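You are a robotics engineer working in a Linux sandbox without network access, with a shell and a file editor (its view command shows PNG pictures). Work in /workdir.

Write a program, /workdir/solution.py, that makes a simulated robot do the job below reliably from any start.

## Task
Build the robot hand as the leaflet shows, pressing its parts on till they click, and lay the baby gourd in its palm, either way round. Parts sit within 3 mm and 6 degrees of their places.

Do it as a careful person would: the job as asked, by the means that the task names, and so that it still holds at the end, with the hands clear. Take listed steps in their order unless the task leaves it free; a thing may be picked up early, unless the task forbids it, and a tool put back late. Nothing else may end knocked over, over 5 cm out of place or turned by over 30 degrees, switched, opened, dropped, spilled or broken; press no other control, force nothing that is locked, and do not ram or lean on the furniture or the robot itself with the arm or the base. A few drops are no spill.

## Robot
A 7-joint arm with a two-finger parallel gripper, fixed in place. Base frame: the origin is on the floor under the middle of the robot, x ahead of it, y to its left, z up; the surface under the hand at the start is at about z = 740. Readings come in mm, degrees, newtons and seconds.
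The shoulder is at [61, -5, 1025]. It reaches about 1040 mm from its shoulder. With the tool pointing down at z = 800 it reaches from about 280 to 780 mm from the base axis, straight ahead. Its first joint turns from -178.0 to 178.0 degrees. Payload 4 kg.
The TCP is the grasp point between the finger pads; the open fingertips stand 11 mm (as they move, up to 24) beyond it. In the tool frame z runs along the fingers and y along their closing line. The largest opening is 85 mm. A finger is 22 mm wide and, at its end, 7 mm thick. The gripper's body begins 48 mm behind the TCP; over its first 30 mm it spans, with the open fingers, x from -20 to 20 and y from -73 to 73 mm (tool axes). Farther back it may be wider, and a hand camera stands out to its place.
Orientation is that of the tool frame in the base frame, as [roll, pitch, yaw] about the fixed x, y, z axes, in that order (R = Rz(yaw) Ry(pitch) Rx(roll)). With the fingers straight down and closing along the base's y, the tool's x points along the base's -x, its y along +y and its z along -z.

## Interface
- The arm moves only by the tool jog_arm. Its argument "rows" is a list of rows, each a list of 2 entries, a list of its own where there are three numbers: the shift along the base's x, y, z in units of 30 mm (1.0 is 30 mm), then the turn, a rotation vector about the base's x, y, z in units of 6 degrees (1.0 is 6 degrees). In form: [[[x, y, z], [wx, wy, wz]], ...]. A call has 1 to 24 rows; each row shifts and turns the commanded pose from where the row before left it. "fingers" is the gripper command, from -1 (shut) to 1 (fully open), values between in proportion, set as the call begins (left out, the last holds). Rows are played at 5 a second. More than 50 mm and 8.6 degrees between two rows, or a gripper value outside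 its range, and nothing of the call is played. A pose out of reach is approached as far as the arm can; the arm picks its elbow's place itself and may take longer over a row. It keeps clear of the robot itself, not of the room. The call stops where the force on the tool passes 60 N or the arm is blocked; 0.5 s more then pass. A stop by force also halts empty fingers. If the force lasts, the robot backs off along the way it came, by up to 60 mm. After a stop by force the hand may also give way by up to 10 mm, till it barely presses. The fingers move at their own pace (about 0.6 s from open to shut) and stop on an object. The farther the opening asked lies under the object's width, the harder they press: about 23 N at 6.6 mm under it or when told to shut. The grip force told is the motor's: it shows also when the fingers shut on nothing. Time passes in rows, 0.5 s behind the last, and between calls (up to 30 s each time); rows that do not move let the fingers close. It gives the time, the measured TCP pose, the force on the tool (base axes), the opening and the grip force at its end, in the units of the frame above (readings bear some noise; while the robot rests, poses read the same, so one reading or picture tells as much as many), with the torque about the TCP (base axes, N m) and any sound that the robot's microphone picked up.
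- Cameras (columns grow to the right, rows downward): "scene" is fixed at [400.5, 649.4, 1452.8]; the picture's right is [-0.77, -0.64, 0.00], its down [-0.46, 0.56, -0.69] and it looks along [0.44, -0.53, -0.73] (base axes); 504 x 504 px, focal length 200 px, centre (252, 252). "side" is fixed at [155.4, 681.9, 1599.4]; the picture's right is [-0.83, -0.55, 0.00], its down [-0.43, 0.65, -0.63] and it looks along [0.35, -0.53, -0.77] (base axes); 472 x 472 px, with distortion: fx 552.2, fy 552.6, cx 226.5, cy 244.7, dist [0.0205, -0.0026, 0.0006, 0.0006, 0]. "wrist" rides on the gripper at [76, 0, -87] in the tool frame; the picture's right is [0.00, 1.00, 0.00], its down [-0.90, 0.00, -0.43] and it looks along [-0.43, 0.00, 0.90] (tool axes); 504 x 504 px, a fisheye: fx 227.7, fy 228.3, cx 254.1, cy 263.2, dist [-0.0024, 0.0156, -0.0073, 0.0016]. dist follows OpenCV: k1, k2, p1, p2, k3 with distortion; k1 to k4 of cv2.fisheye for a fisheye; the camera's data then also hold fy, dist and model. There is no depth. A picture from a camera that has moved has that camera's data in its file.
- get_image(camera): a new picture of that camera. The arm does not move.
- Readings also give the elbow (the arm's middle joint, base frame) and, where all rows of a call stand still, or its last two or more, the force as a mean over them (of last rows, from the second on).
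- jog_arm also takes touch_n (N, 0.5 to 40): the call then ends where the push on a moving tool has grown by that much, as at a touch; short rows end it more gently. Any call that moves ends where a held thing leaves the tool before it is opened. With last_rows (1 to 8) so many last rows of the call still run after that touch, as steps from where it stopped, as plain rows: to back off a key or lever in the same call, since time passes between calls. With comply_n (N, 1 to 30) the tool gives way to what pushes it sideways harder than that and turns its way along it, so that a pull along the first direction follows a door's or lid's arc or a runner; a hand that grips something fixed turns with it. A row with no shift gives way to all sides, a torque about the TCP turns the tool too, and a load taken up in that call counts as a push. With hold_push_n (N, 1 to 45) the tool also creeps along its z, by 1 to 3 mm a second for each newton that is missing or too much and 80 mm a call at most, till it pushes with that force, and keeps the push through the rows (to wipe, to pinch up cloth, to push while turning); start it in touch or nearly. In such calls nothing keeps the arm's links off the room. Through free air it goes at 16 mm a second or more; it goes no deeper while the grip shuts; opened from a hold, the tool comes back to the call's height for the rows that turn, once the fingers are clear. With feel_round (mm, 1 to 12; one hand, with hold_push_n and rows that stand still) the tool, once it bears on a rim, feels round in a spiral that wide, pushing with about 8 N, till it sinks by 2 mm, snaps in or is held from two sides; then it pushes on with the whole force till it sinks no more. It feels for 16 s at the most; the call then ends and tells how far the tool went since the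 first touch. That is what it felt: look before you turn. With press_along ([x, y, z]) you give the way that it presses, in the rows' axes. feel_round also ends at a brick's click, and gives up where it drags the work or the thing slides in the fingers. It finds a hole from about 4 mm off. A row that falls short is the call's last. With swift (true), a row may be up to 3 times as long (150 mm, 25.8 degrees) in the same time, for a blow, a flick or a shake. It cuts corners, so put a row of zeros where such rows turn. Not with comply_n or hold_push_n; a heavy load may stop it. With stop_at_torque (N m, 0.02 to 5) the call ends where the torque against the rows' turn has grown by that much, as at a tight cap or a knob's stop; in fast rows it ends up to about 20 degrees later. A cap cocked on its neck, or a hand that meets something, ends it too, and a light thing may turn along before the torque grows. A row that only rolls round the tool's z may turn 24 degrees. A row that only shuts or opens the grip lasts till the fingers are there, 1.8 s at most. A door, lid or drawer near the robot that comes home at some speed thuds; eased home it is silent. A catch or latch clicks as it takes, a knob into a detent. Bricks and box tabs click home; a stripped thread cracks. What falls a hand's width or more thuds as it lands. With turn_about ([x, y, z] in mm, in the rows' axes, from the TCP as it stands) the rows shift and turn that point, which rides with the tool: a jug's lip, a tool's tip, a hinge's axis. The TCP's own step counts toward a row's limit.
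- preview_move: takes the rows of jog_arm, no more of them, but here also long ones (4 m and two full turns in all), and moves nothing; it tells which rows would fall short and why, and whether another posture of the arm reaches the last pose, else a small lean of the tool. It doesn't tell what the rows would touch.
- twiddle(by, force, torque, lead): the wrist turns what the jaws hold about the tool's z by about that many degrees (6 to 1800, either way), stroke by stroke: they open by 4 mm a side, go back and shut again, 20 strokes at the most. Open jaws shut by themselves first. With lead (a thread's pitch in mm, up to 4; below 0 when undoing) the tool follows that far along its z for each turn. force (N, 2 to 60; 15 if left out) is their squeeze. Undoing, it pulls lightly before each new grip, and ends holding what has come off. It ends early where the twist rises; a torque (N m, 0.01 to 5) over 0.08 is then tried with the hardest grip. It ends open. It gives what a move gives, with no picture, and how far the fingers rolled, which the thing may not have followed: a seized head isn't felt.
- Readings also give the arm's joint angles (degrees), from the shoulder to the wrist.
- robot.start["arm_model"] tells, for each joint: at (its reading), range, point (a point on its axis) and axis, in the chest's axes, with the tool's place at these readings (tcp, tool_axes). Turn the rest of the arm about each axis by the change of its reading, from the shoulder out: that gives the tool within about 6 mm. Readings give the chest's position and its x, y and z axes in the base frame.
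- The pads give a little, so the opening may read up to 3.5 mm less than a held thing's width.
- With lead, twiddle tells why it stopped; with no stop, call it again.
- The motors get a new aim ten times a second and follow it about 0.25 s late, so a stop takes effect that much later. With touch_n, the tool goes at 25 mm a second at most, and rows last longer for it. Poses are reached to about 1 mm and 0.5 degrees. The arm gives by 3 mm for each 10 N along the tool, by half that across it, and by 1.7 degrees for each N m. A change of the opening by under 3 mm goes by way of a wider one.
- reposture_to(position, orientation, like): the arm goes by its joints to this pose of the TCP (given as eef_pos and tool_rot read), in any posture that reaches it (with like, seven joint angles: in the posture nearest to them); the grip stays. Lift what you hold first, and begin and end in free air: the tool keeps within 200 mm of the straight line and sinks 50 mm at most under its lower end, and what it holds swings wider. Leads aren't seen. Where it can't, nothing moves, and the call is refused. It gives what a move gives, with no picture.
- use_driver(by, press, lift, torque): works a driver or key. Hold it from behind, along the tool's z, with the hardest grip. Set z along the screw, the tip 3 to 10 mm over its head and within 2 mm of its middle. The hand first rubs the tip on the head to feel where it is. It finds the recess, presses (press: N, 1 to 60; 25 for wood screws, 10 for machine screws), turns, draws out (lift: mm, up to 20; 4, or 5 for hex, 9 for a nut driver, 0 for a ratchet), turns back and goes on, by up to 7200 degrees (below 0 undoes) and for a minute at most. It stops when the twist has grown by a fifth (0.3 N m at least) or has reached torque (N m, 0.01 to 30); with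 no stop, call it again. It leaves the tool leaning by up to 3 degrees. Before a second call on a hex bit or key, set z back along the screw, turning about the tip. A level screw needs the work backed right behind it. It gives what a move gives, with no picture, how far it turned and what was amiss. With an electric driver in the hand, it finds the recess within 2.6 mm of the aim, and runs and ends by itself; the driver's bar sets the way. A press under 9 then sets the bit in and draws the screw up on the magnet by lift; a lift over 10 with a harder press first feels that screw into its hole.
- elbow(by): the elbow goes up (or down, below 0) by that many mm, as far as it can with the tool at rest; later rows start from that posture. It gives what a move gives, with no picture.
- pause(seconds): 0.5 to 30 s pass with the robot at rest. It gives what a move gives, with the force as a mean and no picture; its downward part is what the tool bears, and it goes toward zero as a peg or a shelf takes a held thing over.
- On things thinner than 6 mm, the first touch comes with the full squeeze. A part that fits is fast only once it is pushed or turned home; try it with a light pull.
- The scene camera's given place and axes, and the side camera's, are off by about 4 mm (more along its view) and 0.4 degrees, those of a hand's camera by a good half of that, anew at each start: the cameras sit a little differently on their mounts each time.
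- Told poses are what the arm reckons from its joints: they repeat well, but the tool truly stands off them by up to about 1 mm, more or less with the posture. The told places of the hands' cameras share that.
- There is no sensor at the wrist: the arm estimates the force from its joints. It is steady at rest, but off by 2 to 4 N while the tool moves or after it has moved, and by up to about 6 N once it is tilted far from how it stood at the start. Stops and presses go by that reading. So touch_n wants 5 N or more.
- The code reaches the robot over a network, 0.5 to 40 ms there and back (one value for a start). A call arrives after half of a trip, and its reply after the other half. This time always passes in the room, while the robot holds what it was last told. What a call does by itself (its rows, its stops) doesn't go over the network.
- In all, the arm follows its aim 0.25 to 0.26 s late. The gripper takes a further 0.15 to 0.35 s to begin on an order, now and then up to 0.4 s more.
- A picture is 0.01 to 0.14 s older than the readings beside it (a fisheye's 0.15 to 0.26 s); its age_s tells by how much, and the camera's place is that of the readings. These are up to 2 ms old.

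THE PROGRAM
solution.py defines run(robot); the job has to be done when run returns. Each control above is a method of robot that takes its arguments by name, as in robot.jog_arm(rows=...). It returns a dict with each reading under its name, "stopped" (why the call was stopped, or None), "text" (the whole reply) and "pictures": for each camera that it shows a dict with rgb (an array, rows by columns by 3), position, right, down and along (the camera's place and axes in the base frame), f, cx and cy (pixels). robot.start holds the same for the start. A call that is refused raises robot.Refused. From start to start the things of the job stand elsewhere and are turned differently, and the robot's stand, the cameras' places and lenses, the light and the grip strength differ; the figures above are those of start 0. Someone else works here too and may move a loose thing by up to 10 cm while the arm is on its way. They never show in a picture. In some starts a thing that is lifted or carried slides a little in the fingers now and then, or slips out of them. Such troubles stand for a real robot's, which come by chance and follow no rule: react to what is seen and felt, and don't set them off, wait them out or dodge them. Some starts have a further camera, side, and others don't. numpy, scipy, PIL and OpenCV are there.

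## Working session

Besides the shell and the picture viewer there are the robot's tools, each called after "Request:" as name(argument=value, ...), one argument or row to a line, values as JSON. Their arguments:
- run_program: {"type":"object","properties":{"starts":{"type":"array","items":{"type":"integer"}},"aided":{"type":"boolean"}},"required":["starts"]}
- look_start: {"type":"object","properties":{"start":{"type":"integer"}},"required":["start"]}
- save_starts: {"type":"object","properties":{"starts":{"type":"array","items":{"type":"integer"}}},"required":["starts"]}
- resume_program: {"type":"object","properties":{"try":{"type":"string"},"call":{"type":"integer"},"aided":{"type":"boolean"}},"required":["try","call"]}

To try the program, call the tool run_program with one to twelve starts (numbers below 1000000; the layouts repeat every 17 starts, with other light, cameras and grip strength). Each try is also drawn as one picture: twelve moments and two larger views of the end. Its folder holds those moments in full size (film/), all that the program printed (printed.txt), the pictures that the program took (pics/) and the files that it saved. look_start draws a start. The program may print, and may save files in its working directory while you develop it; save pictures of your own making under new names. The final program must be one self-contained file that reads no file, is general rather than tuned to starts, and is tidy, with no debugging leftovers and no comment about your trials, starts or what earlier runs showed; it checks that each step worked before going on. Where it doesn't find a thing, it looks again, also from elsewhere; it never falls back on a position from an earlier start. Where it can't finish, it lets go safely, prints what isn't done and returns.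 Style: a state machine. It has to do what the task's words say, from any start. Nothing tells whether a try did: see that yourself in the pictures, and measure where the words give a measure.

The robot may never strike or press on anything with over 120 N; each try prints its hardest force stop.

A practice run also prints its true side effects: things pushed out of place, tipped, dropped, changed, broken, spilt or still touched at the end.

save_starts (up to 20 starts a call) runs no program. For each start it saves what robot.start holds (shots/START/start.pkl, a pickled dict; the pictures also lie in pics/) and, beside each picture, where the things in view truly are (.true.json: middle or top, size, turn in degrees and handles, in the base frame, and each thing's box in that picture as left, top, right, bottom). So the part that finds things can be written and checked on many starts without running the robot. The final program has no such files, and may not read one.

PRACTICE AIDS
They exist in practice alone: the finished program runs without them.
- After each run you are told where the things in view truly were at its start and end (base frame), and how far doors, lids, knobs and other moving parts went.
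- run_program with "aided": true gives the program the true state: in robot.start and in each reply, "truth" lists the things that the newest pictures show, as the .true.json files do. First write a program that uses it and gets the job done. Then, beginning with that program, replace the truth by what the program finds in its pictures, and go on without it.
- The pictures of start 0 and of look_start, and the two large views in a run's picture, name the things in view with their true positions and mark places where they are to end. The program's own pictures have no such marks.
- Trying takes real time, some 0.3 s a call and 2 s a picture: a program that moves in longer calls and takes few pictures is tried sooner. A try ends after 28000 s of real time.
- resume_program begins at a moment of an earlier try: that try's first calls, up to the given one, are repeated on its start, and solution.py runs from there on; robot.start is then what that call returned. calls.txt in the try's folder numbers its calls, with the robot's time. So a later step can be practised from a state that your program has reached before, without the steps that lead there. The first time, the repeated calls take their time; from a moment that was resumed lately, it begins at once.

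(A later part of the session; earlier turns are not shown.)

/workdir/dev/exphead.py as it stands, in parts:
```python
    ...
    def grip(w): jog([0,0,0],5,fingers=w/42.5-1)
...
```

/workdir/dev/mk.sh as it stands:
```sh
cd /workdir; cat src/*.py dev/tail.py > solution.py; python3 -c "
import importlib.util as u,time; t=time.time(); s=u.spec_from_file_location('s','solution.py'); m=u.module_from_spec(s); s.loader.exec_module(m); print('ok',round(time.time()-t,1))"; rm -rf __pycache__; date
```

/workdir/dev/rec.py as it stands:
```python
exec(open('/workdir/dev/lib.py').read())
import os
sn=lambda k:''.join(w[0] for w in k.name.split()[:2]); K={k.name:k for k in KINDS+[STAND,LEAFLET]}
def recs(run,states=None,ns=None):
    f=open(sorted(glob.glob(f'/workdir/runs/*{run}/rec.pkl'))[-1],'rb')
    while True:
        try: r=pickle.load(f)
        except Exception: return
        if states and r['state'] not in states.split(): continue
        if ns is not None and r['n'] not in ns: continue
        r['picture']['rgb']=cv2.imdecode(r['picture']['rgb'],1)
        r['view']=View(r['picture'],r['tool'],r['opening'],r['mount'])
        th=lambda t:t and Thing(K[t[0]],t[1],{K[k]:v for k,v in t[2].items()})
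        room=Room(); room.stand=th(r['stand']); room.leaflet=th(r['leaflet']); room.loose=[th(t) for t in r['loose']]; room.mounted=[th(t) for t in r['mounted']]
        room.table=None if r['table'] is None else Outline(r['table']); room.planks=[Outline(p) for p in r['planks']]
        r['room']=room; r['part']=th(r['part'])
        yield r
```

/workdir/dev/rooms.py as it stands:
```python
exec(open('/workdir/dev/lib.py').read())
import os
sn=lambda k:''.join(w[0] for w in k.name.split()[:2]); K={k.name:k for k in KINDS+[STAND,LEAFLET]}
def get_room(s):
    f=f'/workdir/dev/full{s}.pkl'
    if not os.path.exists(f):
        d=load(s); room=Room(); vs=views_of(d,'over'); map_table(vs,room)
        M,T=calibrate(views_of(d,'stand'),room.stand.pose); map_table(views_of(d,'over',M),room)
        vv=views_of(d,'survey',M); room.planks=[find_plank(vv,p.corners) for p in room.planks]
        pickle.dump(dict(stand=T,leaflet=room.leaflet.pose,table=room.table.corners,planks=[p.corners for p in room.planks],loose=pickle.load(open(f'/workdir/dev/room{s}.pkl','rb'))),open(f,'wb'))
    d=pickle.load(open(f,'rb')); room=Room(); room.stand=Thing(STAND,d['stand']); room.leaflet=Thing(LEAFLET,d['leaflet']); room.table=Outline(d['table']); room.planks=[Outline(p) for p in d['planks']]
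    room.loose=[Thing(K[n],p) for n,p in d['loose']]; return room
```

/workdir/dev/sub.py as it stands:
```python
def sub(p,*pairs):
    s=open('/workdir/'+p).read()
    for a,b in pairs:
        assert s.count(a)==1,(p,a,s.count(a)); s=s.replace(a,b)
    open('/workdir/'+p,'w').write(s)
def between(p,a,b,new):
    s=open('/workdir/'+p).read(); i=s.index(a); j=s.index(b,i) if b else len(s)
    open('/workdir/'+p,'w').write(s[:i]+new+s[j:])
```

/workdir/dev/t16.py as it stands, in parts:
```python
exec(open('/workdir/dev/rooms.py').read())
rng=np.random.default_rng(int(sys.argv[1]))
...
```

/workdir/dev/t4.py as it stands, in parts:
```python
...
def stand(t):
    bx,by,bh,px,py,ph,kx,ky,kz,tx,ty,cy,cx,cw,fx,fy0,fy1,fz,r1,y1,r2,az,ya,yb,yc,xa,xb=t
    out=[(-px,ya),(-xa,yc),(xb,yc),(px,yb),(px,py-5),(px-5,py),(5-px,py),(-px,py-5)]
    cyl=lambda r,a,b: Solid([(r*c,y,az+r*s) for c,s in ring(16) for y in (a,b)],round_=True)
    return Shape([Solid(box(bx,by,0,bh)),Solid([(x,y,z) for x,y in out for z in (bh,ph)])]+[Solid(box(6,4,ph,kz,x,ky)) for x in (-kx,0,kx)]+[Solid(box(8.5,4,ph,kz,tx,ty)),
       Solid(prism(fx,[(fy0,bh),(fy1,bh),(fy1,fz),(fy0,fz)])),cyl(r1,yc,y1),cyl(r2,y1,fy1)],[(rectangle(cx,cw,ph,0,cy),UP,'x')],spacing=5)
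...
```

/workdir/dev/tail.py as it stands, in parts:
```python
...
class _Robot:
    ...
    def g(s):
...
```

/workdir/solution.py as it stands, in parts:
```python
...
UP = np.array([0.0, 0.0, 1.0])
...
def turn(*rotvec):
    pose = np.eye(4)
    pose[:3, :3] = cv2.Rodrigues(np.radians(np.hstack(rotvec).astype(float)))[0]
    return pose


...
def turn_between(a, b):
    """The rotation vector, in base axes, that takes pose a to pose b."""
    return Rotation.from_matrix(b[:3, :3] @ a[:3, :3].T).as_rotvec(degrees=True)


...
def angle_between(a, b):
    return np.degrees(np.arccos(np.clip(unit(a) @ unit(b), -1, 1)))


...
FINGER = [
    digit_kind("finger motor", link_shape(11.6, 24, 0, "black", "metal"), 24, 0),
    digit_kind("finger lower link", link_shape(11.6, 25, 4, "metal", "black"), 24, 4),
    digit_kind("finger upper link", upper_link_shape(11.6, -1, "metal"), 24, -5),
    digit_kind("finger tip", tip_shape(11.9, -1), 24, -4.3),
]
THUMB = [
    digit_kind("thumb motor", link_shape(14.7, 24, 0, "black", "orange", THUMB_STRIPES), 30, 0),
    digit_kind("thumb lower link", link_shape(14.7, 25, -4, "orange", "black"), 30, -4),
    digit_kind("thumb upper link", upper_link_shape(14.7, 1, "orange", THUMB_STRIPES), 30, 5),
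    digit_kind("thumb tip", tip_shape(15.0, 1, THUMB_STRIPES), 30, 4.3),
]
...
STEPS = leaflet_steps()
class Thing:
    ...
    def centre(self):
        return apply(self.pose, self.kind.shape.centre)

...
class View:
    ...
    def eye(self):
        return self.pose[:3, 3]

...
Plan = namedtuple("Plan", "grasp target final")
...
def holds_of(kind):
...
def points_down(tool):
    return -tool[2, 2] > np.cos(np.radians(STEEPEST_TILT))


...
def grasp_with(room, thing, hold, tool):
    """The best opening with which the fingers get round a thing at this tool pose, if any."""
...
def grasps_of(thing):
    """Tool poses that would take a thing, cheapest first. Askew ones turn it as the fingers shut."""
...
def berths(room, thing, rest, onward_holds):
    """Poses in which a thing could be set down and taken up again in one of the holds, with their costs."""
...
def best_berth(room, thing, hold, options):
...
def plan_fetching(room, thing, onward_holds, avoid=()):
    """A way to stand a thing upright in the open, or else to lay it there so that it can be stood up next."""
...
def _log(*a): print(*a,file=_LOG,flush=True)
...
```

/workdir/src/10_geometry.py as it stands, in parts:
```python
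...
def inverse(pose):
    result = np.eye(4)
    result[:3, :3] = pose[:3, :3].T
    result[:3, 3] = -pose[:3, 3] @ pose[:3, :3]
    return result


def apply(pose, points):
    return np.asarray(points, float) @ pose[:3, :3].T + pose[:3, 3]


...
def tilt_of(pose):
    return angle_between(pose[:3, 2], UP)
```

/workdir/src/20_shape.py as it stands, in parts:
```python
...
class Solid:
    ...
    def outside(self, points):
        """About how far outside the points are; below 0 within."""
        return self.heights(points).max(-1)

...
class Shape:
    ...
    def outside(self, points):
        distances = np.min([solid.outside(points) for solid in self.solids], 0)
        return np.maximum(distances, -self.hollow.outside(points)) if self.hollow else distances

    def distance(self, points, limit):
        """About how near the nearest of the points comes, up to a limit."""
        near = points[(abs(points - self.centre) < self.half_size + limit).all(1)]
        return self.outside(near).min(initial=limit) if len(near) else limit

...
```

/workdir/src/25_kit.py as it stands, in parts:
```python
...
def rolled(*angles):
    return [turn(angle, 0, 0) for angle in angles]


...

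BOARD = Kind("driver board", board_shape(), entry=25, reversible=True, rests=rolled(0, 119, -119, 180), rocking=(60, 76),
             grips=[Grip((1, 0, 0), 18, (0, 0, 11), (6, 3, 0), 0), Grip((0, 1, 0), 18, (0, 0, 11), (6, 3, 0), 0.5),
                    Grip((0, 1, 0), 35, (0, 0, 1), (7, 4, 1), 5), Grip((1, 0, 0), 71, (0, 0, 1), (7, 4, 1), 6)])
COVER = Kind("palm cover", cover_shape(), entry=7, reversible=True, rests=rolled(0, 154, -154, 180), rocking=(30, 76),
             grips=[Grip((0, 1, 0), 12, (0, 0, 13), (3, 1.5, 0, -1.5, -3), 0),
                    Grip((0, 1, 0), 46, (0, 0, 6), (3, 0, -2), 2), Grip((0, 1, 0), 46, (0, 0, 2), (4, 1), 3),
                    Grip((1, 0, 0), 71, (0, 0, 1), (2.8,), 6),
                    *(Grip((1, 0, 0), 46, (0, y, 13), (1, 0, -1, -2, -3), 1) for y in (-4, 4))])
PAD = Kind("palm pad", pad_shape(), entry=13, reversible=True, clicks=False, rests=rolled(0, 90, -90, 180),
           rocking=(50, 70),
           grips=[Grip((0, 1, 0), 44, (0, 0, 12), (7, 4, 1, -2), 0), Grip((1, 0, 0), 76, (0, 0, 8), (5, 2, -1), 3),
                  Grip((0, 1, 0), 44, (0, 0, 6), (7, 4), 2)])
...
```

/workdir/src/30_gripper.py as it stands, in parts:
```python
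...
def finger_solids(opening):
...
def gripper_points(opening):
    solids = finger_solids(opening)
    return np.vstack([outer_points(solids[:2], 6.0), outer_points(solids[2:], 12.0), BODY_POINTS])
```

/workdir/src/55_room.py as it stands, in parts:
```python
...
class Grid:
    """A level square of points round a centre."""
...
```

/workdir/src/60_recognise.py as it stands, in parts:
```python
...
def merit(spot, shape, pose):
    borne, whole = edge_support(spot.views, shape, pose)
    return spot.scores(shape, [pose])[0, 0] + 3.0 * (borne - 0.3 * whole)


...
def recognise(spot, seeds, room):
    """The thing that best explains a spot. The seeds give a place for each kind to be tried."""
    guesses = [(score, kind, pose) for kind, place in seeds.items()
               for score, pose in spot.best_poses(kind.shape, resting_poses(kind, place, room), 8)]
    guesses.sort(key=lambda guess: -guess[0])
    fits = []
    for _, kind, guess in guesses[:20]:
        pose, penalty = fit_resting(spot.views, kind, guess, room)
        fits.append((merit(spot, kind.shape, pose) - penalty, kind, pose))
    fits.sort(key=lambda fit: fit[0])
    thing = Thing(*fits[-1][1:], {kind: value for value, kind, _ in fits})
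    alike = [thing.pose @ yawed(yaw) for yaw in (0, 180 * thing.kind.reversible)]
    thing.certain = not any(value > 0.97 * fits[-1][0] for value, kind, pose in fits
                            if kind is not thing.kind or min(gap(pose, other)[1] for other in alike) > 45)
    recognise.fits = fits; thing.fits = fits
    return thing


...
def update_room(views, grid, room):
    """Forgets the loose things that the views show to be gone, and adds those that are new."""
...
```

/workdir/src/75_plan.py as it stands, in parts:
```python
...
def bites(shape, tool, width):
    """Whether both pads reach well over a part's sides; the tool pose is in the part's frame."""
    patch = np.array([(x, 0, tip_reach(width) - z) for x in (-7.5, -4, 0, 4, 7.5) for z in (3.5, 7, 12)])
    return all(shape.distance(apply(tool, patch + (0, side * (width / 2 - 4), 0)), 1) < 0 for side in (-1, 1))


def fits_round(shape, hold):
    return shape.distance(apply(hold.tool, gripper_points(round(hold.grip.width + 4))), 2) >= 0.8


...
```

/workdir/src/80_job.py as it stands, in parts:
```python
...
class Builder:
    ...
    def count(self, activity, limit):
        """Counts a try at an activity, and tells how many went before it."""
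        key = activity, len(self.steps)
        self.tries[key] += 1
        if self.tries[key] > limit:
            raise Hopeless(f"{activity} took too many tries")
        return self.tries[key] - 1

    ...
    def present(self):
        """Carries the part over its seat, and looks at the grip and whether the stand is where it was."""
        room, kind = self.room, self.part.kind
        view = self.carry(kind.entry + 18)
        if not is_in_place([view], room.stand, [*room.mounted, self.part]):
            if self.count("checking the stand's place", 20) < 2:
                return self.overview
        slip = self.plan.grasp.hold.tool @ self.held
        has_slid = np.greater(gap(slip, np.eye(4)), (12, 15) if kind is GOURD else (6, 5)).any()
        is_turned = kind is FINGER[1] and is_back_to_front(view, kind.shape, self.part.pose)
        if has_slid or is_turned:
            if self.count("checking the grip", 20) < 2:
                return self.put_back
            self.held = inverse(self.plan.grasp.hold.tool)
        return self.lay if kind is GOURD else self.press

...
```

```bash
cd /workdir && sed -n 28,156p src/20_shape.py; cat src/65_fallen.py
```

```text
    """Evenly spread points of a flat convex polygon, and the area that each stands for."""
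    centre = corners.mean(0)
    u = unit(np.cross(normal, np.eye(3)[np.argmin(abs(normal))]))
    axes = np.array([u, np.cross(normal, u)])
    flat = (corners - centre) @ axes.T
    outline = ConvexHull(flat)
    ticks = [along_edge(np.array([low]), np.array([high]), spacing)[0][:, 0]
             for low, high in zip(flat.min(0), flat.max(0))]
    cells = np.array(list(itertools.product(*ticks)))
    cells = cells[(cells @ outline.equations[:, :2].T + outline.equations[:, 2] < 0).all(1)]
    points = centre + cells @ axes if len(cells) else centre[None]
    return points, outline.volume / len(points)


class Solid:
    """A convex body. A round one shows only its outline, a sharp one all its edges."""

    def __init__(self, corners, colour=None, round_=False):
        self.corners = np.array(corners, float)
        self.colour, self.round = colour, round_
        planes = ConvexHull(self.corners).equations
        self.planes = planes[np.unique(planes.round(4) + 0.0, axis=0, return_index=True)[1]]
        self.on_plane = abs(self.heights(self.corners)) < 1e-5

    def heights(self, points):
        return points @ self.planes[:, :3].T + self.planes[:, 3]

    def outside(self, points):
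        """About how far outside the points are; below 0 within."""
        return self.heights(points).max(-1)

    def faces(self):
        return [(self.corners[on], plane[:3]) for on, plane in zip(self.on_plane.T, self.planes)]

    def edges(self):
        shared = self.on_plane.T.astype(int) @ self.on_plane
        for i, j in zip(*np.nonzero(np.triu(shared == 2, 1))):
            a, b = self.corners[self.on_plane[:, i] & self.on_plane[:, j]]
            yield a, b, self.planes[i, :3], self.planes[j, :3]

    def hides(self, points, eye):
        start = self.heights(points) + 0.05
        rate = self.heights(eye) - start + 1e-9
        crossing = -start / rate
        enter = np.where(rate < 0, crossing, 0).max(1)
        leave = np.where(rate > 0, crossing, 1).min(1)
        return enter < leave


class Shape:
    """What a thing looks like: points on its edges and on its faces, in its own frame.

    A mark is (corners in order, outward normal, colour). The hollow is a solid that is cut out
    of the others, and fuzz is how far the real outline may stray from theirs.
    """

    def __init__(self, solids, marks=(), spacing=3.0, hollow=None, fuzz=0.8):
        self.solids, self.hollow, self.fuzz = solids, hollow, fuzz
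        self.corners = np.vstack([s.corners for s in solids])
        self.centre = (self.corners.min(0) + self.corners.max(0)) / 2
        self.half_size = np.ptp(self.corners, axis=0) / 2
        self.top = self.corners[self.corners[:, 2] == self.corners[:, 2].max()].mean(0)
        self.radius = np.linalg.norm(self.corners - self.centre, axis=1).max()
        marks = [(np.array(c, float), unit(n), colour) for c, n, colour in marks]
        self._sample_edges(marks, spacing)
        self._sample_faces(marks, spacing)

    def _exposed(self, points, own, margin):
        keep = np.ones(len(points), bool)
        for solid in self.solids:
            if solid is not own:
                keep &= solid.outside(points) > margin
        return points[keep]

    def _is_seam(self, point, normals, own):
        """Whether a face runs on, flush or nearly, into that of another solid."""
        return any((solid.planes[abs(solid.heights(point)) < 0.01, :3] @ normals.T > 0.9).any()
                   for solid in self.solids if solid is not own and solid.outside(point) < 0.01)

    def _sample_edges(self, marks, spacing):
        edges = [(*edge, not s.round, s) for s in self.solids for edge in s.edges()]
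        edges += [(a, b, normal, normal, True, None) for corners, normal, _ in marks
                  for a, b in zip(corners, np.roll(corners, 1, 0))]
        rows = []
        for a, b, left, right, sharp, solid in edges:
            points, length = along_edge(a, b, spacing)
            if solid and self._is_seam((a + b) / 2, np.array([left, right]), solid):
                continue
            rows += [np.hstack([p, unit(b - a) * length, left, right, sharp])
                     for p in self._exposed(points, solid, -0.05)]
        rows = np.array(rows)
        self.edge_points, self.edge_spans = rows[:, 0:3], rows[:, 3:6]
        self.edge_left, self.edge_right = rows[:, 6:9], rows[:, 9:12]
        self.edge_sharp = rows[:, 12] > 0

    def _sample_faces(self, marks, spacing):
        rows, colours = [], []
        for solid in self.solids:
            for corners, normal in solid.faces():
                points, area = over_face(corners, normal, spacing)
                points = self._exposed(points, solid, 0.01)
                rows += [np.hstack([p, normal * area]) for p in points]
                colours += [solid.colour] * len(points)
        rows = np.array(rows)
        self.skin, self.skin_areas = rows[:, :3], rows[:, 3:]
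        self.skin_colours = np.array(colours, object)
        for corners, normal, colour in marks:
            patch = Solid(np.vstack([corners - normal, corners + normal]))
            self.skin_colours[patch.outside(self.skin) < 0] = colour

    def outside(self, points):
        distances = np.min([solid.outside(points) for solid in self.solids], 0)
        return np.maximum(distances, -self.hollow.outside(points)) if self.hollow else distances

    def distance(self, points, limit):
        """About how near the nearest of the points comes, up to a limit."""
        near = points[(abs(points - self.centre) < self.half_size + limit).all(1)]
        return self.outside(near).min(initial=limit) if len(near) else limit

    def visible_edges(self, eye):
        sight = eye - self.edge_points
        left = (sight * self.edge_left).sum(1) > 0
        right = (sight * self.edge_right).sum(1) > 0
        seen = np.flatnonzero(np.where(self.edge_sharp, left | right, left ^ right))
        for solid in self.solids if len(self.solids) > 1 else ():
            seen = seen[~solid.hides(self.edge_points[seen], eye)]
        return seen


# ---------------------------------------------------------------------------
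# Finding a part that has fallen onto the stand, where its colours don't stand out
# ---------------------------------------------------------------------------

EDGE_WAYS = 6


def without_known_edges(view, things):
    masked = copy.copy(view)
    masked.usable = view.usable.copy()
    for thing in things:
        shape = thing.kind.shape
        seen = shape.visible_edges(apply(inverse(thing.pose), view.eye))
        others = [other for other in things if other is not thing]
        seen = seen[~hidden_by(others, apply(thing.pose, shape.edge_points[seen]) + UP, view.eye)]
        ends = shape.edge_points[seen, None] + shape.edge_spans[seen, None] * [[-0.5], [0.5]]
        cv2.polylines(masked.usable, list(view.project(apply(thing.pose, ends)).round().astype(np.int32)), False, 0, 3)
    return masked


def edge_layers(view):
    """How clear an edge each pixel has, for each of the ways in which an edge may run."""
    right, down = (cv2.Sobel(view.tones, -1, *order, ksize=1) for order in ((1, 0), (0, 1)))
    angles = np.arange(EDGE_WAYS) * np.pi / EDGE_WAYS
    slopes = np.array([np.linalg.norm(down * np.cos(angle) - right * np.sin(angle), axis=2) for angle in angles])
    steepest = slopes.max(0) + 1e-3
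    crests = steepest > 0.8 * cv2.dilate(steepest, None)
    return np.float32(clarity_of(steepest, view.tones.mean(2)) * crests * (view.usable > 0) * (slopes / steepest) ** 4)


def edgy_places(views, layers, shape, room, count=6):
    """The places on and round the stand at which the views show the most edges."""
    ticks = np.mgrid[-108:109:4, -116:117:4, 8:110:4].reshape(3, -1).T
    places = apply(room.stand.pose, ticks)
    space = np.min([places[:, 2] - TABLE_Z] + [thing.kind.shape.outside(apply(inverse(thing.pose), places))
                                               for thing in room.things], 0)
    places = places[abs(space - shape.half_size.min() - 2) < 5]
    votes = seen = 0
    for view, layer in zip(views, layers):
        width = 0.5 * shape.radius * view.focal[0] / np.linalg.norm(room.stand.centre - view.eye)
        shown = view.shows(places) & ~hidden_by(room.things, places, view.eye)
        votes = votes + shown * np.sqrt(lookup(cv2.GaussianBlur(layer.max(0) ** 2, None, width), view.project(places)))
        seen = seen + shown
    return spread_out(places[np.argsort(-votes / (seen + 1))], 0.7 * shape.radius, count)


def poses_on_edges(views, layers, shape, place, room, count=5):
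    """The poses near a place, turned any way, whose edges fall best on those of the views."""
    turns = Rotation.random(3000, 0).as_matrix()
    steps = 0.18 * shape.radius * np.mgrid[-1.5:2, -1.5:2, -1:2].reshape(3, -1).T
    some = slice(None, None, len(shape.edge_points) // 120 + 1)
    scores = np.zeros((len(turns), len(steps)))
    for view, layer in zip(views, layers):
        if hidden_by(room.things, place[None], view.eye)[0]:
            continue
        sights = (view.eye - place) @ turns
        left, right = sights @ shape.edge_left[some].T > 0, sights @ shape.edge_right[some].T > 0
        turn_ids, edge_ids = np.nonzero(np.where(shape.edge_sharp[some], left | right, left ^ right))
        to_pixels = ((view.project(place + np.eye(3)) - view.project(place)).T @ turns)[turn_ids]
        points, spans = (np.einsum("nij,nj->ni", to_pixels, vectors[some][edge_ids])
                         for vectors in (shape.edge_points - shape.centre, shape.edge_spans))
        ways = np.rint(np.arctan2(spans[:, 1], spans[:, 0]) * EDGE_WAYS / np.pi).astype(int) % EDGE_WAYS
        strides, lengths = (1, layer.shape[2]), np.linalg.norm(spans, axis=1)
        index = ways * layer[0].size + np.rint(points).astype(int) @ strides
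        for k, offset in enumerate(np.rint(view.project(place + steps)).astype(int) @ strides):
            scores[:, k] += np.bincount(turn_ids, lengths * (layer.take(index + offset, mode="clip") - 0.15), len(turns))
    poses = []
    for i in np.argsort(-scores.max(1))[:count]:
        poses.append(frame(turns[i, :, 1], turns[i, :, 2], place + steps[scores[i].argmax()]) @ shift(-shape.centre))
    return poses


def find_fallen(views, kind, room):
    """A part of this kind that lies on or against the stand, if the views show one."""
    shape, blockers = kind.shape, [room.stand, *room.mounted]
    masked = [without_known_edges(view, room.things) for view in views]
    layers = [edge_layers(view) for view in masked]
    widened = [ndimage.gaussian_filter(ndimage.maximum_filter(layer, (1, size, size)), (0, size / 3, size / 3))
               for layer in layers for size in [2 * round(shape.radius / 14) + 1]]
    fits = []
    for place in edgy_places(views, layers, shape, room):
        for pose in poses_on_edges(views, widened, shape, place, room):
            pose = fit_edges(masked, shape, pose, np.geomspace(shape.radius / 7, shape.fuzz, 7), blockers=blockers)
            borne, whole = edge_support(masked, shape, pose, blockers)
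            if room.clearance(apply(pose, shape.skin)) > -3:
                fits.append((borne / (whole + shape.radius / 2), pose))
    share, pose = max(fits, key=lambda fit: fit[0], default=(0, None))
    find_fallen.fits = fits
    return Thing(kind, pose, {kind: share}) if share > 0.3 else None
```

```bash
cd /workdir && cat > /tmp/e4.py <<'EOF'
import sys; sys.path.insert(0,'/workdir/dev')
from sub import *
between('src/75_plan.py','def fits_round','def grasp_with','''def fits_round(shape, hold):
    """Whether the gripper is clear of a part just before it shuts on it."""
    opening, skin = round(hold.grip.width + 4), apply(inverse(hold.tool), shape.skin)
    return (shape.distance(apply(hold.tool, gripper_points(opening)), 2) >= 0.8
            and all(pad.outside(skin).min() > 0 for pad in finger_solids(opening)[:2]))


''')
EOF
python3 /tmp/e4.py; cat > dev/t17.py <<'EOF'
exec(open('/workdir/dev/rec.py').read())
for run in sys.argv[1:]:
    grp=[]; out=[]
    for r in recs(run,'inspect'):
        if r['part'] is None or r['part'].kind not in (BOARD,COVER,PAD): continue
        grp.append(r)
        if len(grp)<3: continue
        room=r['room']; place=r['part'].centre
        room.loose=[t for t in room.loose if np.linalg.norm(t.centre-place)>1]
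        found=update_room([g['view'] for g in grp],Grid(place,190,4.0),room); grp=[]
        p=min(found,key=lambda t:np.linalg.norm(t.centre-place),default=None)
        if p is None: out.append('none'); continue
        up=max([m for m,k,q in p.fits if tilt_of(q)<45],default=0); ov=max([m for m,k,q in p.fits if tilt_of(q)>=45],default=0)
        out.append(f'{r["n"]}{sn(p.kind)} t{tilt_of(p.pose):.0f} {up:.0f}/{ov:.0f}')
        if len(out)>9: break
    print(run,' | '.join(out))
EOF
export OMP_NUM_THREADS=1 OPENBLAS_NUM_THREADS=1; (python3 dev/t17.py 020_start{15,2,21,23,24,26,27} > /tmp/a.txt 2>&1 &  python3 dev/t17.py 026_start{25,5} 013_start{1,10,11,14,16,3} > /tmp/b.txt 2>&1; wait); cat /tmp/a.txt /tmp/b.txt
```

```text
020_start15 27db t0 2208/763 | 33pc t0 4323/3852 | 38pp t9 4315/4075 | 43pp t0 4414/4288
020_start2 29db t0 2434/995 | 34pc t4 4089/3787 | 39pc t0 4371/3861 | 43pc t0 4195/3699 | 46pc t0 4322/3850 | 51pp t0 4061/3986 | 54pp t0 3976/3878
020_start21 27db t0 2281/1059 | 32pc t0 3986/3527 | 37pp t0 4253/3952 | 42pp t0 4302/3870
020_start23 29db t0 2204/889 | 34pc t5 4096/3653 | 39pc t0 3911/3718 | 44pp t0 4521/4301
020_start24 28db t0 2376/901 | 33pc t3 4092/3740 | 37pc t0 3628/3025 | 40pc t0 3923/3510 | 45pc t0 4355/4023 | 50pp t0 4092/3941
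020_start26 27db t0 2176/950 | 32pc t0 3759/3605 | 38pc t0 3933/3635 | 44pc t0 4001/3504 | 49pp t9 4568/4182 | 54pp t0 4450/4015
020_start27 28db t13 2297/1388 | 33db t0 2240/1029 | 38pc t0 3903/3493 | 43pp t0 4296/4009
026_start25 27db t0 2231/887 | 32pc t0 4044/3658 | 37pc t0 3966/3413 | 43pc t0 4006/3405 | 56pc t179 3718/4361 | 60pc t180 3696/4042 | 64pc t178 3664/4143 | 68pc t178 3420/4208 | 72pc t179 3687/4257 | 76pc t178 3764/4182
026_start5 27db t0 2149/891 | 32pc t0 3921/3772 | 37pc t0 4361/4126
013_start1 27db t12 2417/1066 | 31db t0 2213/926 | 37pc t0 4059/3833 | 43pp t0 4266/3893 | 47pp t0 4459/4234 | 51pp t0 4501/4258 | 54pp t0 4609/4309
013_start10 28db t13 2250/1249 | 32db t0 2292/923 | 38pc t0 3776/3394 | 44pp t0 3959/3783
013_start11 28db t0 2396/1024 | 34pc t0 4074/3594 | 38pc t0 3992/3771 | 41pc t0 4027/3510 | 47pp t0 4491/4318
013_start14 28db t0 1923/847 | 34pc t8 4190/3929 | 38pc t0 3931/3499 | 44pp t10 4227/3918 | 48pp t0 4254/4143
013_start16 27db t0 2376/927 | 33pc t0 4000/3435 | 39pp t0 4339/3875
013_start3 30db t0 2272/885 | 36pc t0 4355/4072 | 42pp t0 4496/4288
```

```bash
cd /workdir && sed -n '/^class Room/,$p' src/55_room.py; sed -n '/^def edge_support/,$p' src/50_edges.py
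```

```text
class Room:
    def __init__(self):
        self.table, self.planks = None, []
        self.stand, self.leaflet = None, None
        self.loose, self.mounted = [], []

    @property
    def things(self):
        return [thing for thing in (self.stand, self.leaflet) if thing] + self.mounted + self.loose

    def place_stand(self, pose):
        """Sets the stand's pose; what is mounted on it goes along."""
        motion = pose @ inverse(self.stand.pose) if self.stand else np.eye(4)
        self.stand = Thing(STAND, pose)
        for thing in self.mounted:
            thing.pose = motion @ thing.pose

    def is_by_stand(self, place):
        return Outline(self.stand.corners[:, :2]).outside(place) < 40

    def ground(self, points):
        heights = np.full(points.shape[:-1], TABLE_Z)
        for plank in self.planks:
            heights[plank.outside(points) < 0] = PLANK_Z
        return heights

    def is_even(self, points):
        return np.ptp(self.ground(points)) == 0

    def lowered(self, shape, pose):
        """The pose moved up or down till the shape touches the table or a plank."""
        points = apply(pose, shape.edge_points)
        return shift(0, 0, (self.ground(points) - points[:, 2]).max()) @ pose

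    def height_over_ground(self, points):
        low = points[points[:, 2] < points[:, 2].min() + PLANK_Z - TABLE_Z]
        return min([low[:, 2].min() - TABLE_Z]
                   + [np.maximum(low[:, 2] - PLANK_Z, plank.outside(low)).min() for plank in self.planks])

    def clearance(self, points, besides=None, limit=25.0):
        """How near the points come to the things, up to a limit."""
        low, high = points.min(0), points.max(0)
        for thing in self.things:
            shape, centre = thing.kind.shape, thing.centre
            if thing is not besides and np.linalg.norm(centre - np.clip(centre, low, high)) < shape.radius + limit:
                limit = shape.distance(apply(inverse(thing.pose), points), limit)
        return limit

    def downhill(self, place, distance):
        """The way off a plank, if the place is within the distance of its edge."""
        for plank in self.planks:
            heights = plank.lines[:, :2] @ place[:2] + plank.lines[:, 2]
            if abs(heights.max()) < distance:
                return np.append(plank.lines[heights.argmax(), :2], 0)
        return None


def edge_support(views, shape, pose, blockers=()):
    """The length of the shape's edges that the views bear out and its whole length, in mm a view."""
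    matches = [EdgeMatch(view, shape, pose, shape.fuzz, blockers) for view in views]
    scales = [np.linalg.norm(pose[:3, 3] - view.eye) / view.focal[0] for view in views]
    return np.mean([(m.support() * scale, m.lengths.sum() * scale) for m, scale in zip(matches, scales)], 0)


def edge_share(views, shape, pose, blockers=()):
    borne, whole = edge_support(views, shape, pose, blockers)
    return borne / (whole + 1)


def pose_nearby(views, thing, blockers, least_share):
    """Where the views show a thing close to its believed pose, if they do."""
    shape = thing.kind.shape
    pose = fit_edges(views, shape, thing.pose, shape.fuzz * np.array([2.5, 2.5, 2, 1.3, 1]), FLAT_STEPS, blockers)
    return pose if edge_share(views, shape, pose, blockers) > least_share else None


def is_in_place(views, thing, blockers):
    pose = pose_nearby(views, thing, blockers, 0.35)
    return pose is not None and np.less(gap(pose, thing.pose), TOLERANCE).all()


def fit_held(view, shape, pose, least_slide):
    """A held part's pose; it differs from the given one only if the part has clearly slid or swung."""
    hinge, pivot = view.tool[:3, 1], apply(pose, shape.centre)
    freedom = np.zeros((6, 2))
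    freedom[:3, 0], freedom[3:, 1] = unit(hinge * hinge[2] - UP), hinge

    def change(fit):
        return np.linalg.norm(apply(fit, shape.centre) - pivot), gap(fit, pose)[1]

    def credit(fit):
        borne, whole = edge_support([view], shape, fit)
        return borne / np.sqrt(whole + 1) / (1 + 0.06 * np.sqrt(sum(change(fit))))

    starts = itertools.product(range(-3, 19, 3), range(-30, 31, 10))
    best = max((fit_edges([view], shape, nudged(pose, freedom @ start, pivot), (1.5, 1, 0.7), freedom)
                for start in starts), key=credit)
    return best if np.greater(change(best), (least_slide, 7)).any() else pose


def is_back_to_front(view, shape, pose):
    """Whether a view bears out a leaning part better when that is turned about its top."""
    pose = fit_edges([view], shape, pose, (1.5, 1, 0.8), FLAT_STEPS)
    turned = pose @ shift(shape.top) @ yawed(180) @ shift(-shape.top)
    return (edge_support([view], shape, turned) - edge_support([view], shape, pose)) @ (1, -0.3) > 3
```

```bash
cd /workdir && cat > /tmp/e5.py <<'EOF'
import sys; sys.path.insert(0,'/workdir/dev')
from sub import *
sub('src/55_room.py',('''        self.loose, self.mounted = [], []
''','''        self.loose, self.mounted = [], []
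        self.tumbled = {*FINGER, *THUMB}    # the kinds that may well not be the right way up
'''))
sub('src/60_recognise.py',('''        fits.append((merit(spot, kind.shape, pose) - penalty, kind, pose))
''','''        penalty += 250 * (tilt_of(pose) > 45 and kind not in room.tumbled)
        fits.append((merit(spot, kind.shape, pose) - penalty, kind, pose))
'''))
sub('src/80_job.py',('''            return self.put_back
        self.part.pose, self.held = self.room.lowered''','''            return self.put_back
        self.room.tumbled.add(self.part.kind)
        self.part.pose, self.held = self.room.lowered'''))
EOF
python3 /tmp/e5.py; cat > dev/exp_flip.py <<'EOF'

STEPS[:]=STEPS[:3]
_done=set(); _mp=Builder.make_plan
def _overturn(room,thing,rest):
    places=berths(room,thing,rest,()); best=(np.inf,None)
    for cost,hold,tool in grasps_of(thing):
        if cost>best[0]: break
        if points_down(rest@hold.tool) and (g:=grasp_with(room,thing,hold,tool)):
            c,b=best_berth(room,thing,hold,places)
            if c+g.cost<best[0]: best=(c+g.cost,Plan(g,b,False))
    return best[1]
def _make_plan(s):
    p=s.part; mode=int(s.room.stand.centre[0]//7)%2
    if p.kind not in _done and p.kind in (BOARD,COVER,PAD):
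        for rest in ([turn(0,112,0),turn(112,0,0),turn(90,0,0)] if mode else [turn(90 if p.kind is PAD else 112,0,0),turn(0,112,0)]):
            s.plan=_overturn(s.room,p,rest)
            if s.plan:
                _done.add(p.kind); s.room.tumbled.add(p.kind); _log('OVERTURN',p.kind.name,turn_between(np.eye(4),rest)); return s.pick
        s.plan=plan_fetching(s.room,p,[h for h in holds_of(p.kind) if abs(angle_between(h.tool[:3,2],-UP)-55)<6 and abs(h.grip.axis[1])>.5])
        if s.count('ov',9)>1: _done.add(p.kind)
        return s.pick
    return _mp(s)
Builder.make_plan=_make_plan
EOF
bash dev/mk.sh; cat dev/exp_flip.py >> solution.py
```

```text
ok 0.5
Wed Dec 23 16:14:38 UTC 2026
```

Request:
run_program(
  starts=[3,5,21,23,25],
)

```text
start 3: the program ran to its end; ended at 521 s after 336 calls; force stops 0; side effects: none; picture: runs/031_start3/film.png
truly, at the start (base frame, mm): robot hand stand middle [469.0, 7.0, 772.0], turned -89.0 degrees; palm pad middle [407.0, -327.0, 760.0], turned -93.0 degrees; baby gourd middle [314.0, -257.0, 763.0], turned 75.0 degrees; driver board middle [309.0, 29.0, 748.0], turned -41.0 degrees; palm cover middle [517.0, -344.0, 758.0], turned 149.0 degrees; finger motor middle [678.0, 334.0, 756.0], turned -9.0 degrees; finger lower link middle [592.0, 55.0, 756.0], turned -10.0 degrees; finger upper link middle [285.0, 323.0, 755.0], turned 178.0 degrees; finger tip middle [360.0, 228.0, 765.0], turned 22.0 degrees; finger motor middle [468.0, 428.0, 765.0], turned -93.0 degrees; finger lower link middle [595.0, 207.0, 752.0], turned -1.0 degrees; finger upper link middle [602.0, 422.0, 752.0], turned -158.0 degrees; finger tip middle [630.0, 162.0, 756.0], turned 99.0 degrees; finger motor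 middle [303.0, -75.0, 756.0], turned -110.0 degrees; finger lower link middle [627.0, -59.0, 756.0], turned 60.0 degrees; finger upper link middle [573.0, 153.0, 760.0], turned 38.0 degrees
truly, at the end (base frame, mm): robot hand stand middle [469.0, 7.0, 772.0], turned -89.0 degrees; palm pad middle [407.0, -327.0, 760.0], turned -93.0 degrees; baby gourd middle [314.0, -257.0, 763.0], turned 75.0 degrees; driver board middle [491.0, 7.0, 779.0], turned -89.0 degrees; palm cover middle [339.0, -480.0, 763.0], turned -80.0 degrees; finger motor middle [678.0, 334.0, 756.0], turned -9.0 degrees; finger lower link middle [592.0, 55.0, 756.0], turned -10.0 degrees; finger upper link middle [285.0, 323.0, 755.0], turned 178.0 degrees; finger tip middle [360.0, 228.0, 765.0], turned 22.0 degrees; finger motor middle [468.0, 428.0, 765.0], turned -93.0 degrees; finger lower link middle [487.0, 304.0, 765.0], turned -42.0 degrees; finger upper link middle [319.0, 560.0, 755.0], turned 140.0 degrees; finger tip middle [630.0, 162.0, 756.0], turned 99.0 degrees; finger motor middle [303.0, -75.0, 756.0], turned -110.0 degrees; finger lower link middle [627.0, -59.0, 756.0], turned 60.0 degrees; finger upper link middle [321.0, 439.0, 755.0], turned 0.0 degrees
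Stopped: inspecting the palm cover took too many tries. Not done: palm cover, palm pad.
left 2 real 367 cpu 44

start 5: the program ran to its end; ended at 472 s after 268 calls; force stops 0; side effects: none; picture: runs/031_start5/film.png
truly, at the start (base frame, mm): robot hand stand middle [481.0, 256.0, 772.0], turned -46.0 degrees; palm pad middle [733.0, -127.0, 756.0], turned 111.0 degrees; baby gourd middle [681.0, 274.0, 767.0], turned -134.0 degrees; driver board middle [378.0, 360.0, 757.0], turned 169.0 degrees; palm cover middle [775.0, 245.0, 749.0], turned 77.0 degrees; finger motor middle [398.0, 612.0, 756.0], turned 47.0 degrees; finger lower link middle [283.0, 376.0, 765.0], turned 177.0 degrees; finger upper link middle [172.0, 520.0, 764.0], turned 122.0 degrees; finger tip middle [519.0, 527.0, 756.0], turned -146.0 degrees; finger motor middle [246.0, 235.0, 756.0], turned -96.0 degrees; finger lower link middle [189.0, 460.0, 765.0], turned 161.0 degrees; finger upper link middle [364.0, 138.0, 755.0], turned -82.0 degrees; finger tip middle [559.0, 481.0, 756.0], turned 6.0 degrees; finger motor middle [192.0, 309.0, 756.0], turned 132.0 degrees; finger lower link middle [241.0, 500.0, 765.0], turned 59.0 degrees; finger upper link middle [597.0, 409.0, 755.0], turned 49.0 degrees
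truly, at the end (base frame, mm): robot hand stand middle [481.0, 256.0, 772.0], turned -46.0 degrees; palm pad middle [497.0, 271.0, 807.0], turned 134.0 degrees; baby gourd middle [681.0, 274.0, 767.0], turned -134.0 degrees; driver board middle [497.0, 271.0, 779.0], turned 134.0 degrees; palm cover middle [497.0, 271.0, 797.0], turned -46.0 degrees; finger motor middle [398.0, 612.0, 756.0], turned 47.0 degrees; finger lower link middle [283.0, 376.0, 765.0], turned 177.0 degrees; finger upper link middle [172.0, 520.0, 764.0], turned 122.0 degrees; finger tip middle [519.0, 527.0, 756.0], turned -146.0 degrees; finger motor middle [246.0, 235.0, 756.0], turned -96.0 degrees; finger lower link middle [189.0, 460.0, 765.0], turned 161.0 degrees; finger upper link middle [364.0, 138.0, 755.0], turned -82.0 degrees; finger tip middle [559.0, 481.0, 756.0], turned 6.0 degrees; finger motor middle [192.0, 309.0, 756.0], turned 132.0 degrees; finger lower link middle [241.0, 500.0, 765.0], turned 59.0 degrees; finger upper link middle [597.0, 409.0, 755.0], turned 49.0 degrees
The hand is built and holds the gourd.
left 0 real 326 cpu 40

start 21: the program ran to its end; ended at 536 s after 318 calls; force stops 0; side effects: none; picture: runs/031_start21/film.png
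truly, at the start (base frame, mm): robot hand stand middle [524.0, -99.0, 772.0], turned -101.0 degrees; palm pad middle [701.0, -574.0, 751.0], turned -37.0 degrees; baby gourd middle [448.0, -316.0, 772.0], turned -90.0 degrees; driver board middle [582.0, -278.0, 757.0], turned 85.0 degrees; palm cover middle [349.0, -217.0, 749.0], turned 168.0 degrees; finger motor middle [687.0, 285.0, 756.0], turned -3.0 degrees; finger lower link middle [490.0, 254.0, 765.0], turned 77.0 degrees; finger upper link middle [388.0, 47.0, 752.0], turned 12.0 degrees; finger tip middle [744.0, 324.0, 756.0], turned -17.0 degrees; finger motor middle [358.0, 310.0, 756.0], turned 114.0 degrees; finger lower link middle [528.0, 410.0, 756.0], turned -5.0 degrees; finger upper link middle [728.0, 102.0, 755.0], turned -94.0 degrees; finger tip middle [675.0, -46.0, 756.0], turned 86.0 degrees; finger motor middle [368.0, -2.0, 756.0], turned 102.0 degrees; finger lower link middle [634.0, 195.0, 761.0], turned 87.0 degrees; finger upper link middle [341.0, 167.0, 755.0], turned -82.0 degrees
truly, at the end (base frame, mm): robot hand stand middle [524.0, -99.0, 772.0], turned -101.0 degrees; palm pad middle [545.0, -104.0, 807.0], turned 79.0 degrees; baby gourd middle [448.0, -316.0, 772.0], turned -90.0 degrees; driver board middle [545.0, -103.0, 779.0], turned 78.0 degrees; palm cover middle [545.0, -103.0, 797.0], turned 79.0 degrees; finger motor middle [687.0, 285.0, 756.0], turned -3.0 degrees; finger lower link middle [490.0, 254.0, 765.0], turned 77.0 degrees; finger upper link middle [388.0, 47.0, 752.0], turned 12.0 degrees; finger tip middle [744.0, 324.0, 756.0], turned -17.0 degrees; finger motor middle [358.0, 310.0, 756.0], turned 114.0 degrees; finger lower link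 middle [528.0, 410.0, 756.0], turned -5.0 degrees; finger upper link middle [728.0, 102.0, 755.0], turned -94.0 degrees; finger tip middle [675.0, -46.0, 756.0], turned 86.0 degrees; finger motor middle [368.0, -2.0, 756.0], turned 102.0 degrees; finger lower link middle [634.0, 195.0, 761.0], turned 87.0 degrees; finger upper link middle [341.0, 167.0, 755.0], turned -82.0 degrees
Setback: the fingers met something on their way to the palm pad
The hand is built and holds the gourd.
left 0 real 370 cpu 41

start 23: the program ran to its end; ended at 489 s after 285 calls; force stops 0; side effects: none; picture: runs/031_start23/film.png
truly, at the start (base frame, mm): robot hand stand middle [468.0, 100.0, 772.0], turned -90.0 degrees; palm pad middle [514.0, -265.0, 760.0], turned -105.0 degrees; baby gourd middle [502.0, -120.0, 772.0], turned -104.0 degrees; driver board middle [632.0, -62.0, 757.0], turned 19.0 degrees; palm cover middle [565.0, -388.0, 751.0], turned 75.0 degrees; finger motor middle [669.0, 478.0, 756.0], turned -90.0 degrees; finger lower link middle [569.0, 239.0, 765.0], turned 82.0 degrees; finger upper link middle [604.0, 425.0, 752.0], turned 147.0 degrees; finger tip middle [551.0, 368.0, 765.0], turned -90.0 degrees; finger motor middle [336.0, 30.0, 756.0], turned 96.0 degrees; finger lower link middle [608.0, 179.0, 756.0], turned -169.0 degrees; finger upper link middle [293.0, 171.0, 755.0], turned 141.0 degrees; finger tip middle [300.0, 552.0, 756.0], turned 51.0 degrees; finger motor middle [283.0, 272.0, 756.0], turned -165.0 degrees; finger lower link middle [599.0, 96.0, 756.0], turned 136.0 degrees; finger upper link middle [331.0, 226.0, 755.0], turned -177.0 degrees
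truly, at the end (base frame, mm): robot hand stand middle [468.0, 100.0, 772.0], turned -90.0 degrees; palm pad middle [490.0, 100.0, 807.0], turned -90.0 degrees; baby gourd middle [502.0, -120.0, 772.0], turned -104.0 degrees; driver board middle [490.0, 100.0, 779.0], turned 90.0 degrees; palm cover middle [490.0, 100.0, 797.0], turned -90.0 degrees; finger motor middle [669.0, 478.0, 756.0], turned -90.0 degrees; finger lower link middle [569.0, 239.0, 765.0], turned 82.0 degrees; finger upper link middle [604.0, 425.0, 752.0], turned 147.0 degrees; finger tip middle [551.0, 368.0, 765.0], turned -90.0 degrees; finger motor middle [336.0, 30.0, 756.0], turned 96.0 degrees; finger lower link middle [608.0, 179.0, 756.0], turned -169.0 degrees; finger upper link middle [293.0, 171.0, 755.0], turned 141.0 degrees; finger tip middle [300.0, 552.0, 756.0], turned 51.0 degrees; finger motor middle [283.0, 272.0, 756.0], turned -165.0 degrees; finger lower link middle [599.0, 96.0, 756.0], turned 136.0 degrees; finger upper link middle [331.0, 226.0, 755.0], turned -177.0 degrees
The hand is built and holds the gourd.
left 0 real 330 cpu 38

start 25: the program ran to its end; ended at 420 s after 232 calls; force stops 0; side effects: none; picture: runs/031_start25/film.png
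truly, at the start (base frame, mm): robot hand stand middle [513.0, -97.0, 772.0], turned -97.0 degrees; palm pad middle [364.0, -572.0, 756.0], turned 58.0 degrees; baby gourd middle [435.0, -353.0, 772.0], turned -92.0 degrees; driver board middle [694.0, -176.0, 748.0], turned -51.0 degrees; palm cover middle [752.0, -370.0, 749.0], turned -125.0 degrees; finger motor middle [393.0, 42.0, 752.0], turned 80.0 degrees; finger lower link middle [657.0, 205.0, 756.0], turned 175.0 degrees; finger upper link middle [561.0, 174.0, 764.0], turned 174.0 degrees; finger tip middle [443.0, 238.0, 765.0], turned -83.0 degrees; finger motor middle [650.0, 365.0, 756.0], turned -31.0 degrees; finger lower link middle [560.0, 242.0, 765.0], turned -180.0 degrees; finger upper link middle [437.0, 296.0, 764.0], turned 167.0 degrees; finger tip middle [675.0, 85.0, 756.0], turned -139.0 degrees; finger motor middle [350.0, 210.0, 756.0], turned -76.0 degrees; finger lower link middle [677.0, -16.0, 756.0], turned 80.0 degrees; finger upper link middle [346.0, 3.0, 755.0], turned -32.0 degrees
truly, at the end (base frame, mm): robot hand stand middle [513.0, -97.0, 772.0], turned -97.0 degrees; palm pad middle [535.0, -100.0, 807.0], turned 83.0 degrees; baby gourd middle [435.0, -353.0, 772.0], turned -92.0 degrees; driver board middle [535.0, -100.0, 779.0], turned -97.0 degrees; palm cover middle [535.0, -100.0, 797.0], turned 83.0 degrees; finger motor middle [393.0, 42.0, 752.0], turned 80.0 degrees; finger lower link middle [657.0, 205.0, 756.0], turned 175.0 degrees; finger upper link middle [561.0, 174.0, 764.0], turned 174.0 degrees; finger tip middle [443.0, 238.0, 765.0], turned -83.0 degrees; finger motor middle [650.0, 365.0, 756.0], turned -31.0 degrees; finger lower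 link middle [560.0, 242.0, 765.0], turned -180.0 degrees; finger upper link middle [437.0, 296.0, 764.0], turned 167.0 degrees; finger tip middle [675.0, 85.0, 756.0], turned -139.0 degrees; finger motor middle [350.0, 210.0, 756.0], turned -76.0 degrees; finger lower link middle [677.0, -16.0, 756.0], turned 80.0 degrees; finger upper link middle [346.0, 3.0, 755.0], turned -32.0 degrees
Setback: stopped in row 12: the held thing left the tool; the commanded pose is now the measured one
The hand is built and holds the gourd.
left 0 real 299 cpu 43
```

```bash
cd /workdir && cat > dev/story.py <<'EOF'
import sys,re
for f in sys.argv[1:]:
    out=[]; st=None
    for l in open(f+'/log.txt'):
        m=re.match(r'(\w+) \[(\d+) left',l)
        if m:
            if st and m.group(2)!=st[1]: out.append('||')
            st=m.group(1),m.group(2)
            if st[0] in('recover','put_back','make_room','search_stand','review','overview','survey','verify','give_up'): out.append(st[0].upper())
        if l.startswith('OVERTURN'): out.append('OV')
        if l.startswith('   ->'):
            if st[0]=='inspect':
                m=re.match(r'   -> (\w)\w* (\w).*tilt ([\d.]+)',l); out.append(f'{m.group(1)}{m.group(2)}{float(m.group(3)):.0f}')
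            if st[0]=='make_plan':
                m=re.match(r'   -> (\w+).*?tilt (\d+) skew (\d+) open ([\d.]+).*tilt (\d+)',l); out.append(f'{"F" if m.group(1)=="FINAL" else "f"}({m.group(2)}/{m.group(5)}{" s"+m.group(3) if m.group(3)!="0" else ""} o{float(m.group(4)):.0f})')
        if st and st[0]=='pick' and "'fingers': -1.0" in l: out.append('w'+re.search(r' w ([\d.]+)',l).group(1))
    print(f[5:],' '.join(out))
EOF
python3 dev/story.py runs/031_* | cut -c1-1300
```

```text
031_start21 OVERVIEW SURVEY db0 w18.1 db0 w18.1 db0 w18.1 db0 F(0/0 o32) w18.1 || pc0 w12.0 pc0 w12.0 pc0 w12.0 pc0 F(0/0 o26) w12.0 || pp0 w44.0 pp0 OV w76.0 pp91 f(51/40 o85) w76.0 pp0 F(0/0 o58) RECOVER pp0 pp0 F(0/0 o58) w44.0 VERIFY ||
031_start23 OVERVIEW SURVEY db0 w17.9 db0 w17.9 db0 w17.9 db0 F(0/0 o32) w17.9 || pc4 w12.1 pc0 w12.1 pc0 w12.1 pc0 F(0/0 o26) w12.1 || pp0 OV w76.0 pp90 f(50/40 o85) w76.0 pp0 F(0/0 o58) w44.1 VERIFY ||
031_start25 OVERVIEW SURVEY db0 OV w17.9 db120 f(30/30 o85) w70.9 db0 F(0/0 o32) w17.9 || pc0 OV w48.0 RECOVER SEARCH_STAND pc0 F(0/0 o26) w12.0 || pp8 OV w76.0 pp90 f(50/40 o85) w76.0 pp0 F(0/0 o58) w43.9 VERIFY ||
031_start3 OVERVIEW SURVEY db0 OV w24.5 db120 f(30/30 o85) w70.7 db0 F(0/0 o32) w18.0 || pc0 OV w48.1 fl82 fl0 fm0 fl90 f(40/51 s28 o47) w31.1 fl0 fl0 fl0 fu0 ft0 fm0 fu22 f(17/10 o38) w23.9 fu0 ft0 fu88 f(2/0 o39) w24.5 fu88 f(39/51 o39) w23.9 fu0 fm0 tm0 tt0 ft0 tu0 tl0 GIVE_UP
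031_start5 OVERVIEW SURVEY db0 w18.0 db0 w18.0 db0 w18.0 db0 F(0/0 o32) w18.0 || pc0 w48.0 pc0 w12.0 pc0 w12.0 pc0 F(0/0 o26) w12.0 || pp7 OV w76.0 pp91 f(51/40 o85) w76.0 pp0 F(0/0 o58) w43.9 VERIFY ||
```

```bash
cd /workdir && cat > /tmp/e6.py <<'EOF'
import sys; sys.path.insert(0,'/workdir/dev')
from sub import *
sub('src/25_kit.py',('''reversible=True, rests=rolled(0, 154, -154, 180), rocking=(30, 76),
''','''reversible=True,
             rests=rolled(0, 90, -90, 154, -154, 180), rocking=(30, 76),
'''),('''reversible=True, rests=rolled(0, 119, -119, 180), rocking=(60, 76),
''','''reversible=True,
             rests=rolled(0, 119, -119, 180), rocking=(60, 70),
'''),('''clicks=False, rests=rolled(0, 90, -90, 180),
           rocking''','''clicks=False,
           rests=rolled(0, 90, -90, 180), rocking'''))
between('dev/exp_flip.py','def _make_plan','Builder.make_plan=','''_todo={BOARD:[turn(0,100,0)],COVER:[turn(0,104,0)],PAD:[turn(90,0,0),turn(180,0,0)]}
def _make_plan(s):
    p=s.part
    if _todo.get(p.kind):
        rest=_todo[p.kind][0]; s.plan=_overturn(s.room,p,rest)
        if s.plan:
            _todo[p.kind].pop(0); s.room.tumbled.add(p.kind); _log('OVERTURN',p.kind.name,turn_between(np.eye(4),rest)); return s.pick
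        hs=[h for h in holds_of(p.kind) if points_down(h.tool) and points_down(rest@h.tool) and bites(p.kind.shape,h.tool,h.grip.width) and fits_round(p.kind.shape,h)]
        s.plan=plan_fetching(s.room,p,hs)
        if s.count('ov',9)>1: _todo[p.kind]=[]
        return s.pick
    return _mp(s)
''')
EOF
python3 /tmp/e6.py; export OMP_NUM_THREADS=1 OPENBLAS_NUM_THREADS=1; python3 dev/t16.py 3 | cut -c1-400; cat > /tmp/t.py <<'EOF'
exec(open('/workdir/dev/rooms.py').read())
src=open('/workdir/dev/exp_flip.py').read(); exec(src[src.index('def _overturn'):src.index('def _make_plan')])
room=get_room(3)
for kind in (BOARD,COVER):
    p=[t for t in room.loose if t.kind is kind][0]; rest=_todo[kind][0]
    hs=[h for h in holds_of(p.kind) if points_down(h.tool) and points_down(rest@h.tool) and bites(p.kind.shape,h.tool,h.grip.width) and fits_round(p.kind.shape,h)]
    print(kind.name,len(hs)); p.pose=plan_fetching(room,p,hs).target; pl=_overturn(room,p,rest); print(pl and pl.grasp.hold.grip)
EOF
python3 /tmp/t.py
```

```text
3 db  [r251 t119>60 w71 19/40 1s] | [r251 t119>60 w71 1/60 0s] | [r251 t180>70 w35 60/50 sk14 1s]
3 pc  NONE r572 t90 | NONE r572 t90 | [r572 t154>180 w71 26/0 1s] [r566 t180>76 w46 50/54 1s] | [r572 t154>180 w71 26/0 1s] [r566 t180>76 w46 50/54 1s] | [r572 t180>76 w46 50/54 1s]
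3 pp  [r477 t90>0 w76 50/40 sk14 1s] | [r477 t90>50 w76 10/30 0s] | [r477 t180>180 w44 0/0 1s] [r556 t180>70 w44 60/50 1s]
driver board 20
Grip(axis=(0, 1, 0), width=18, point=(0, 0, 11), depths=(6, 3, 0), cost=0.5)
palm cover 20
None
```

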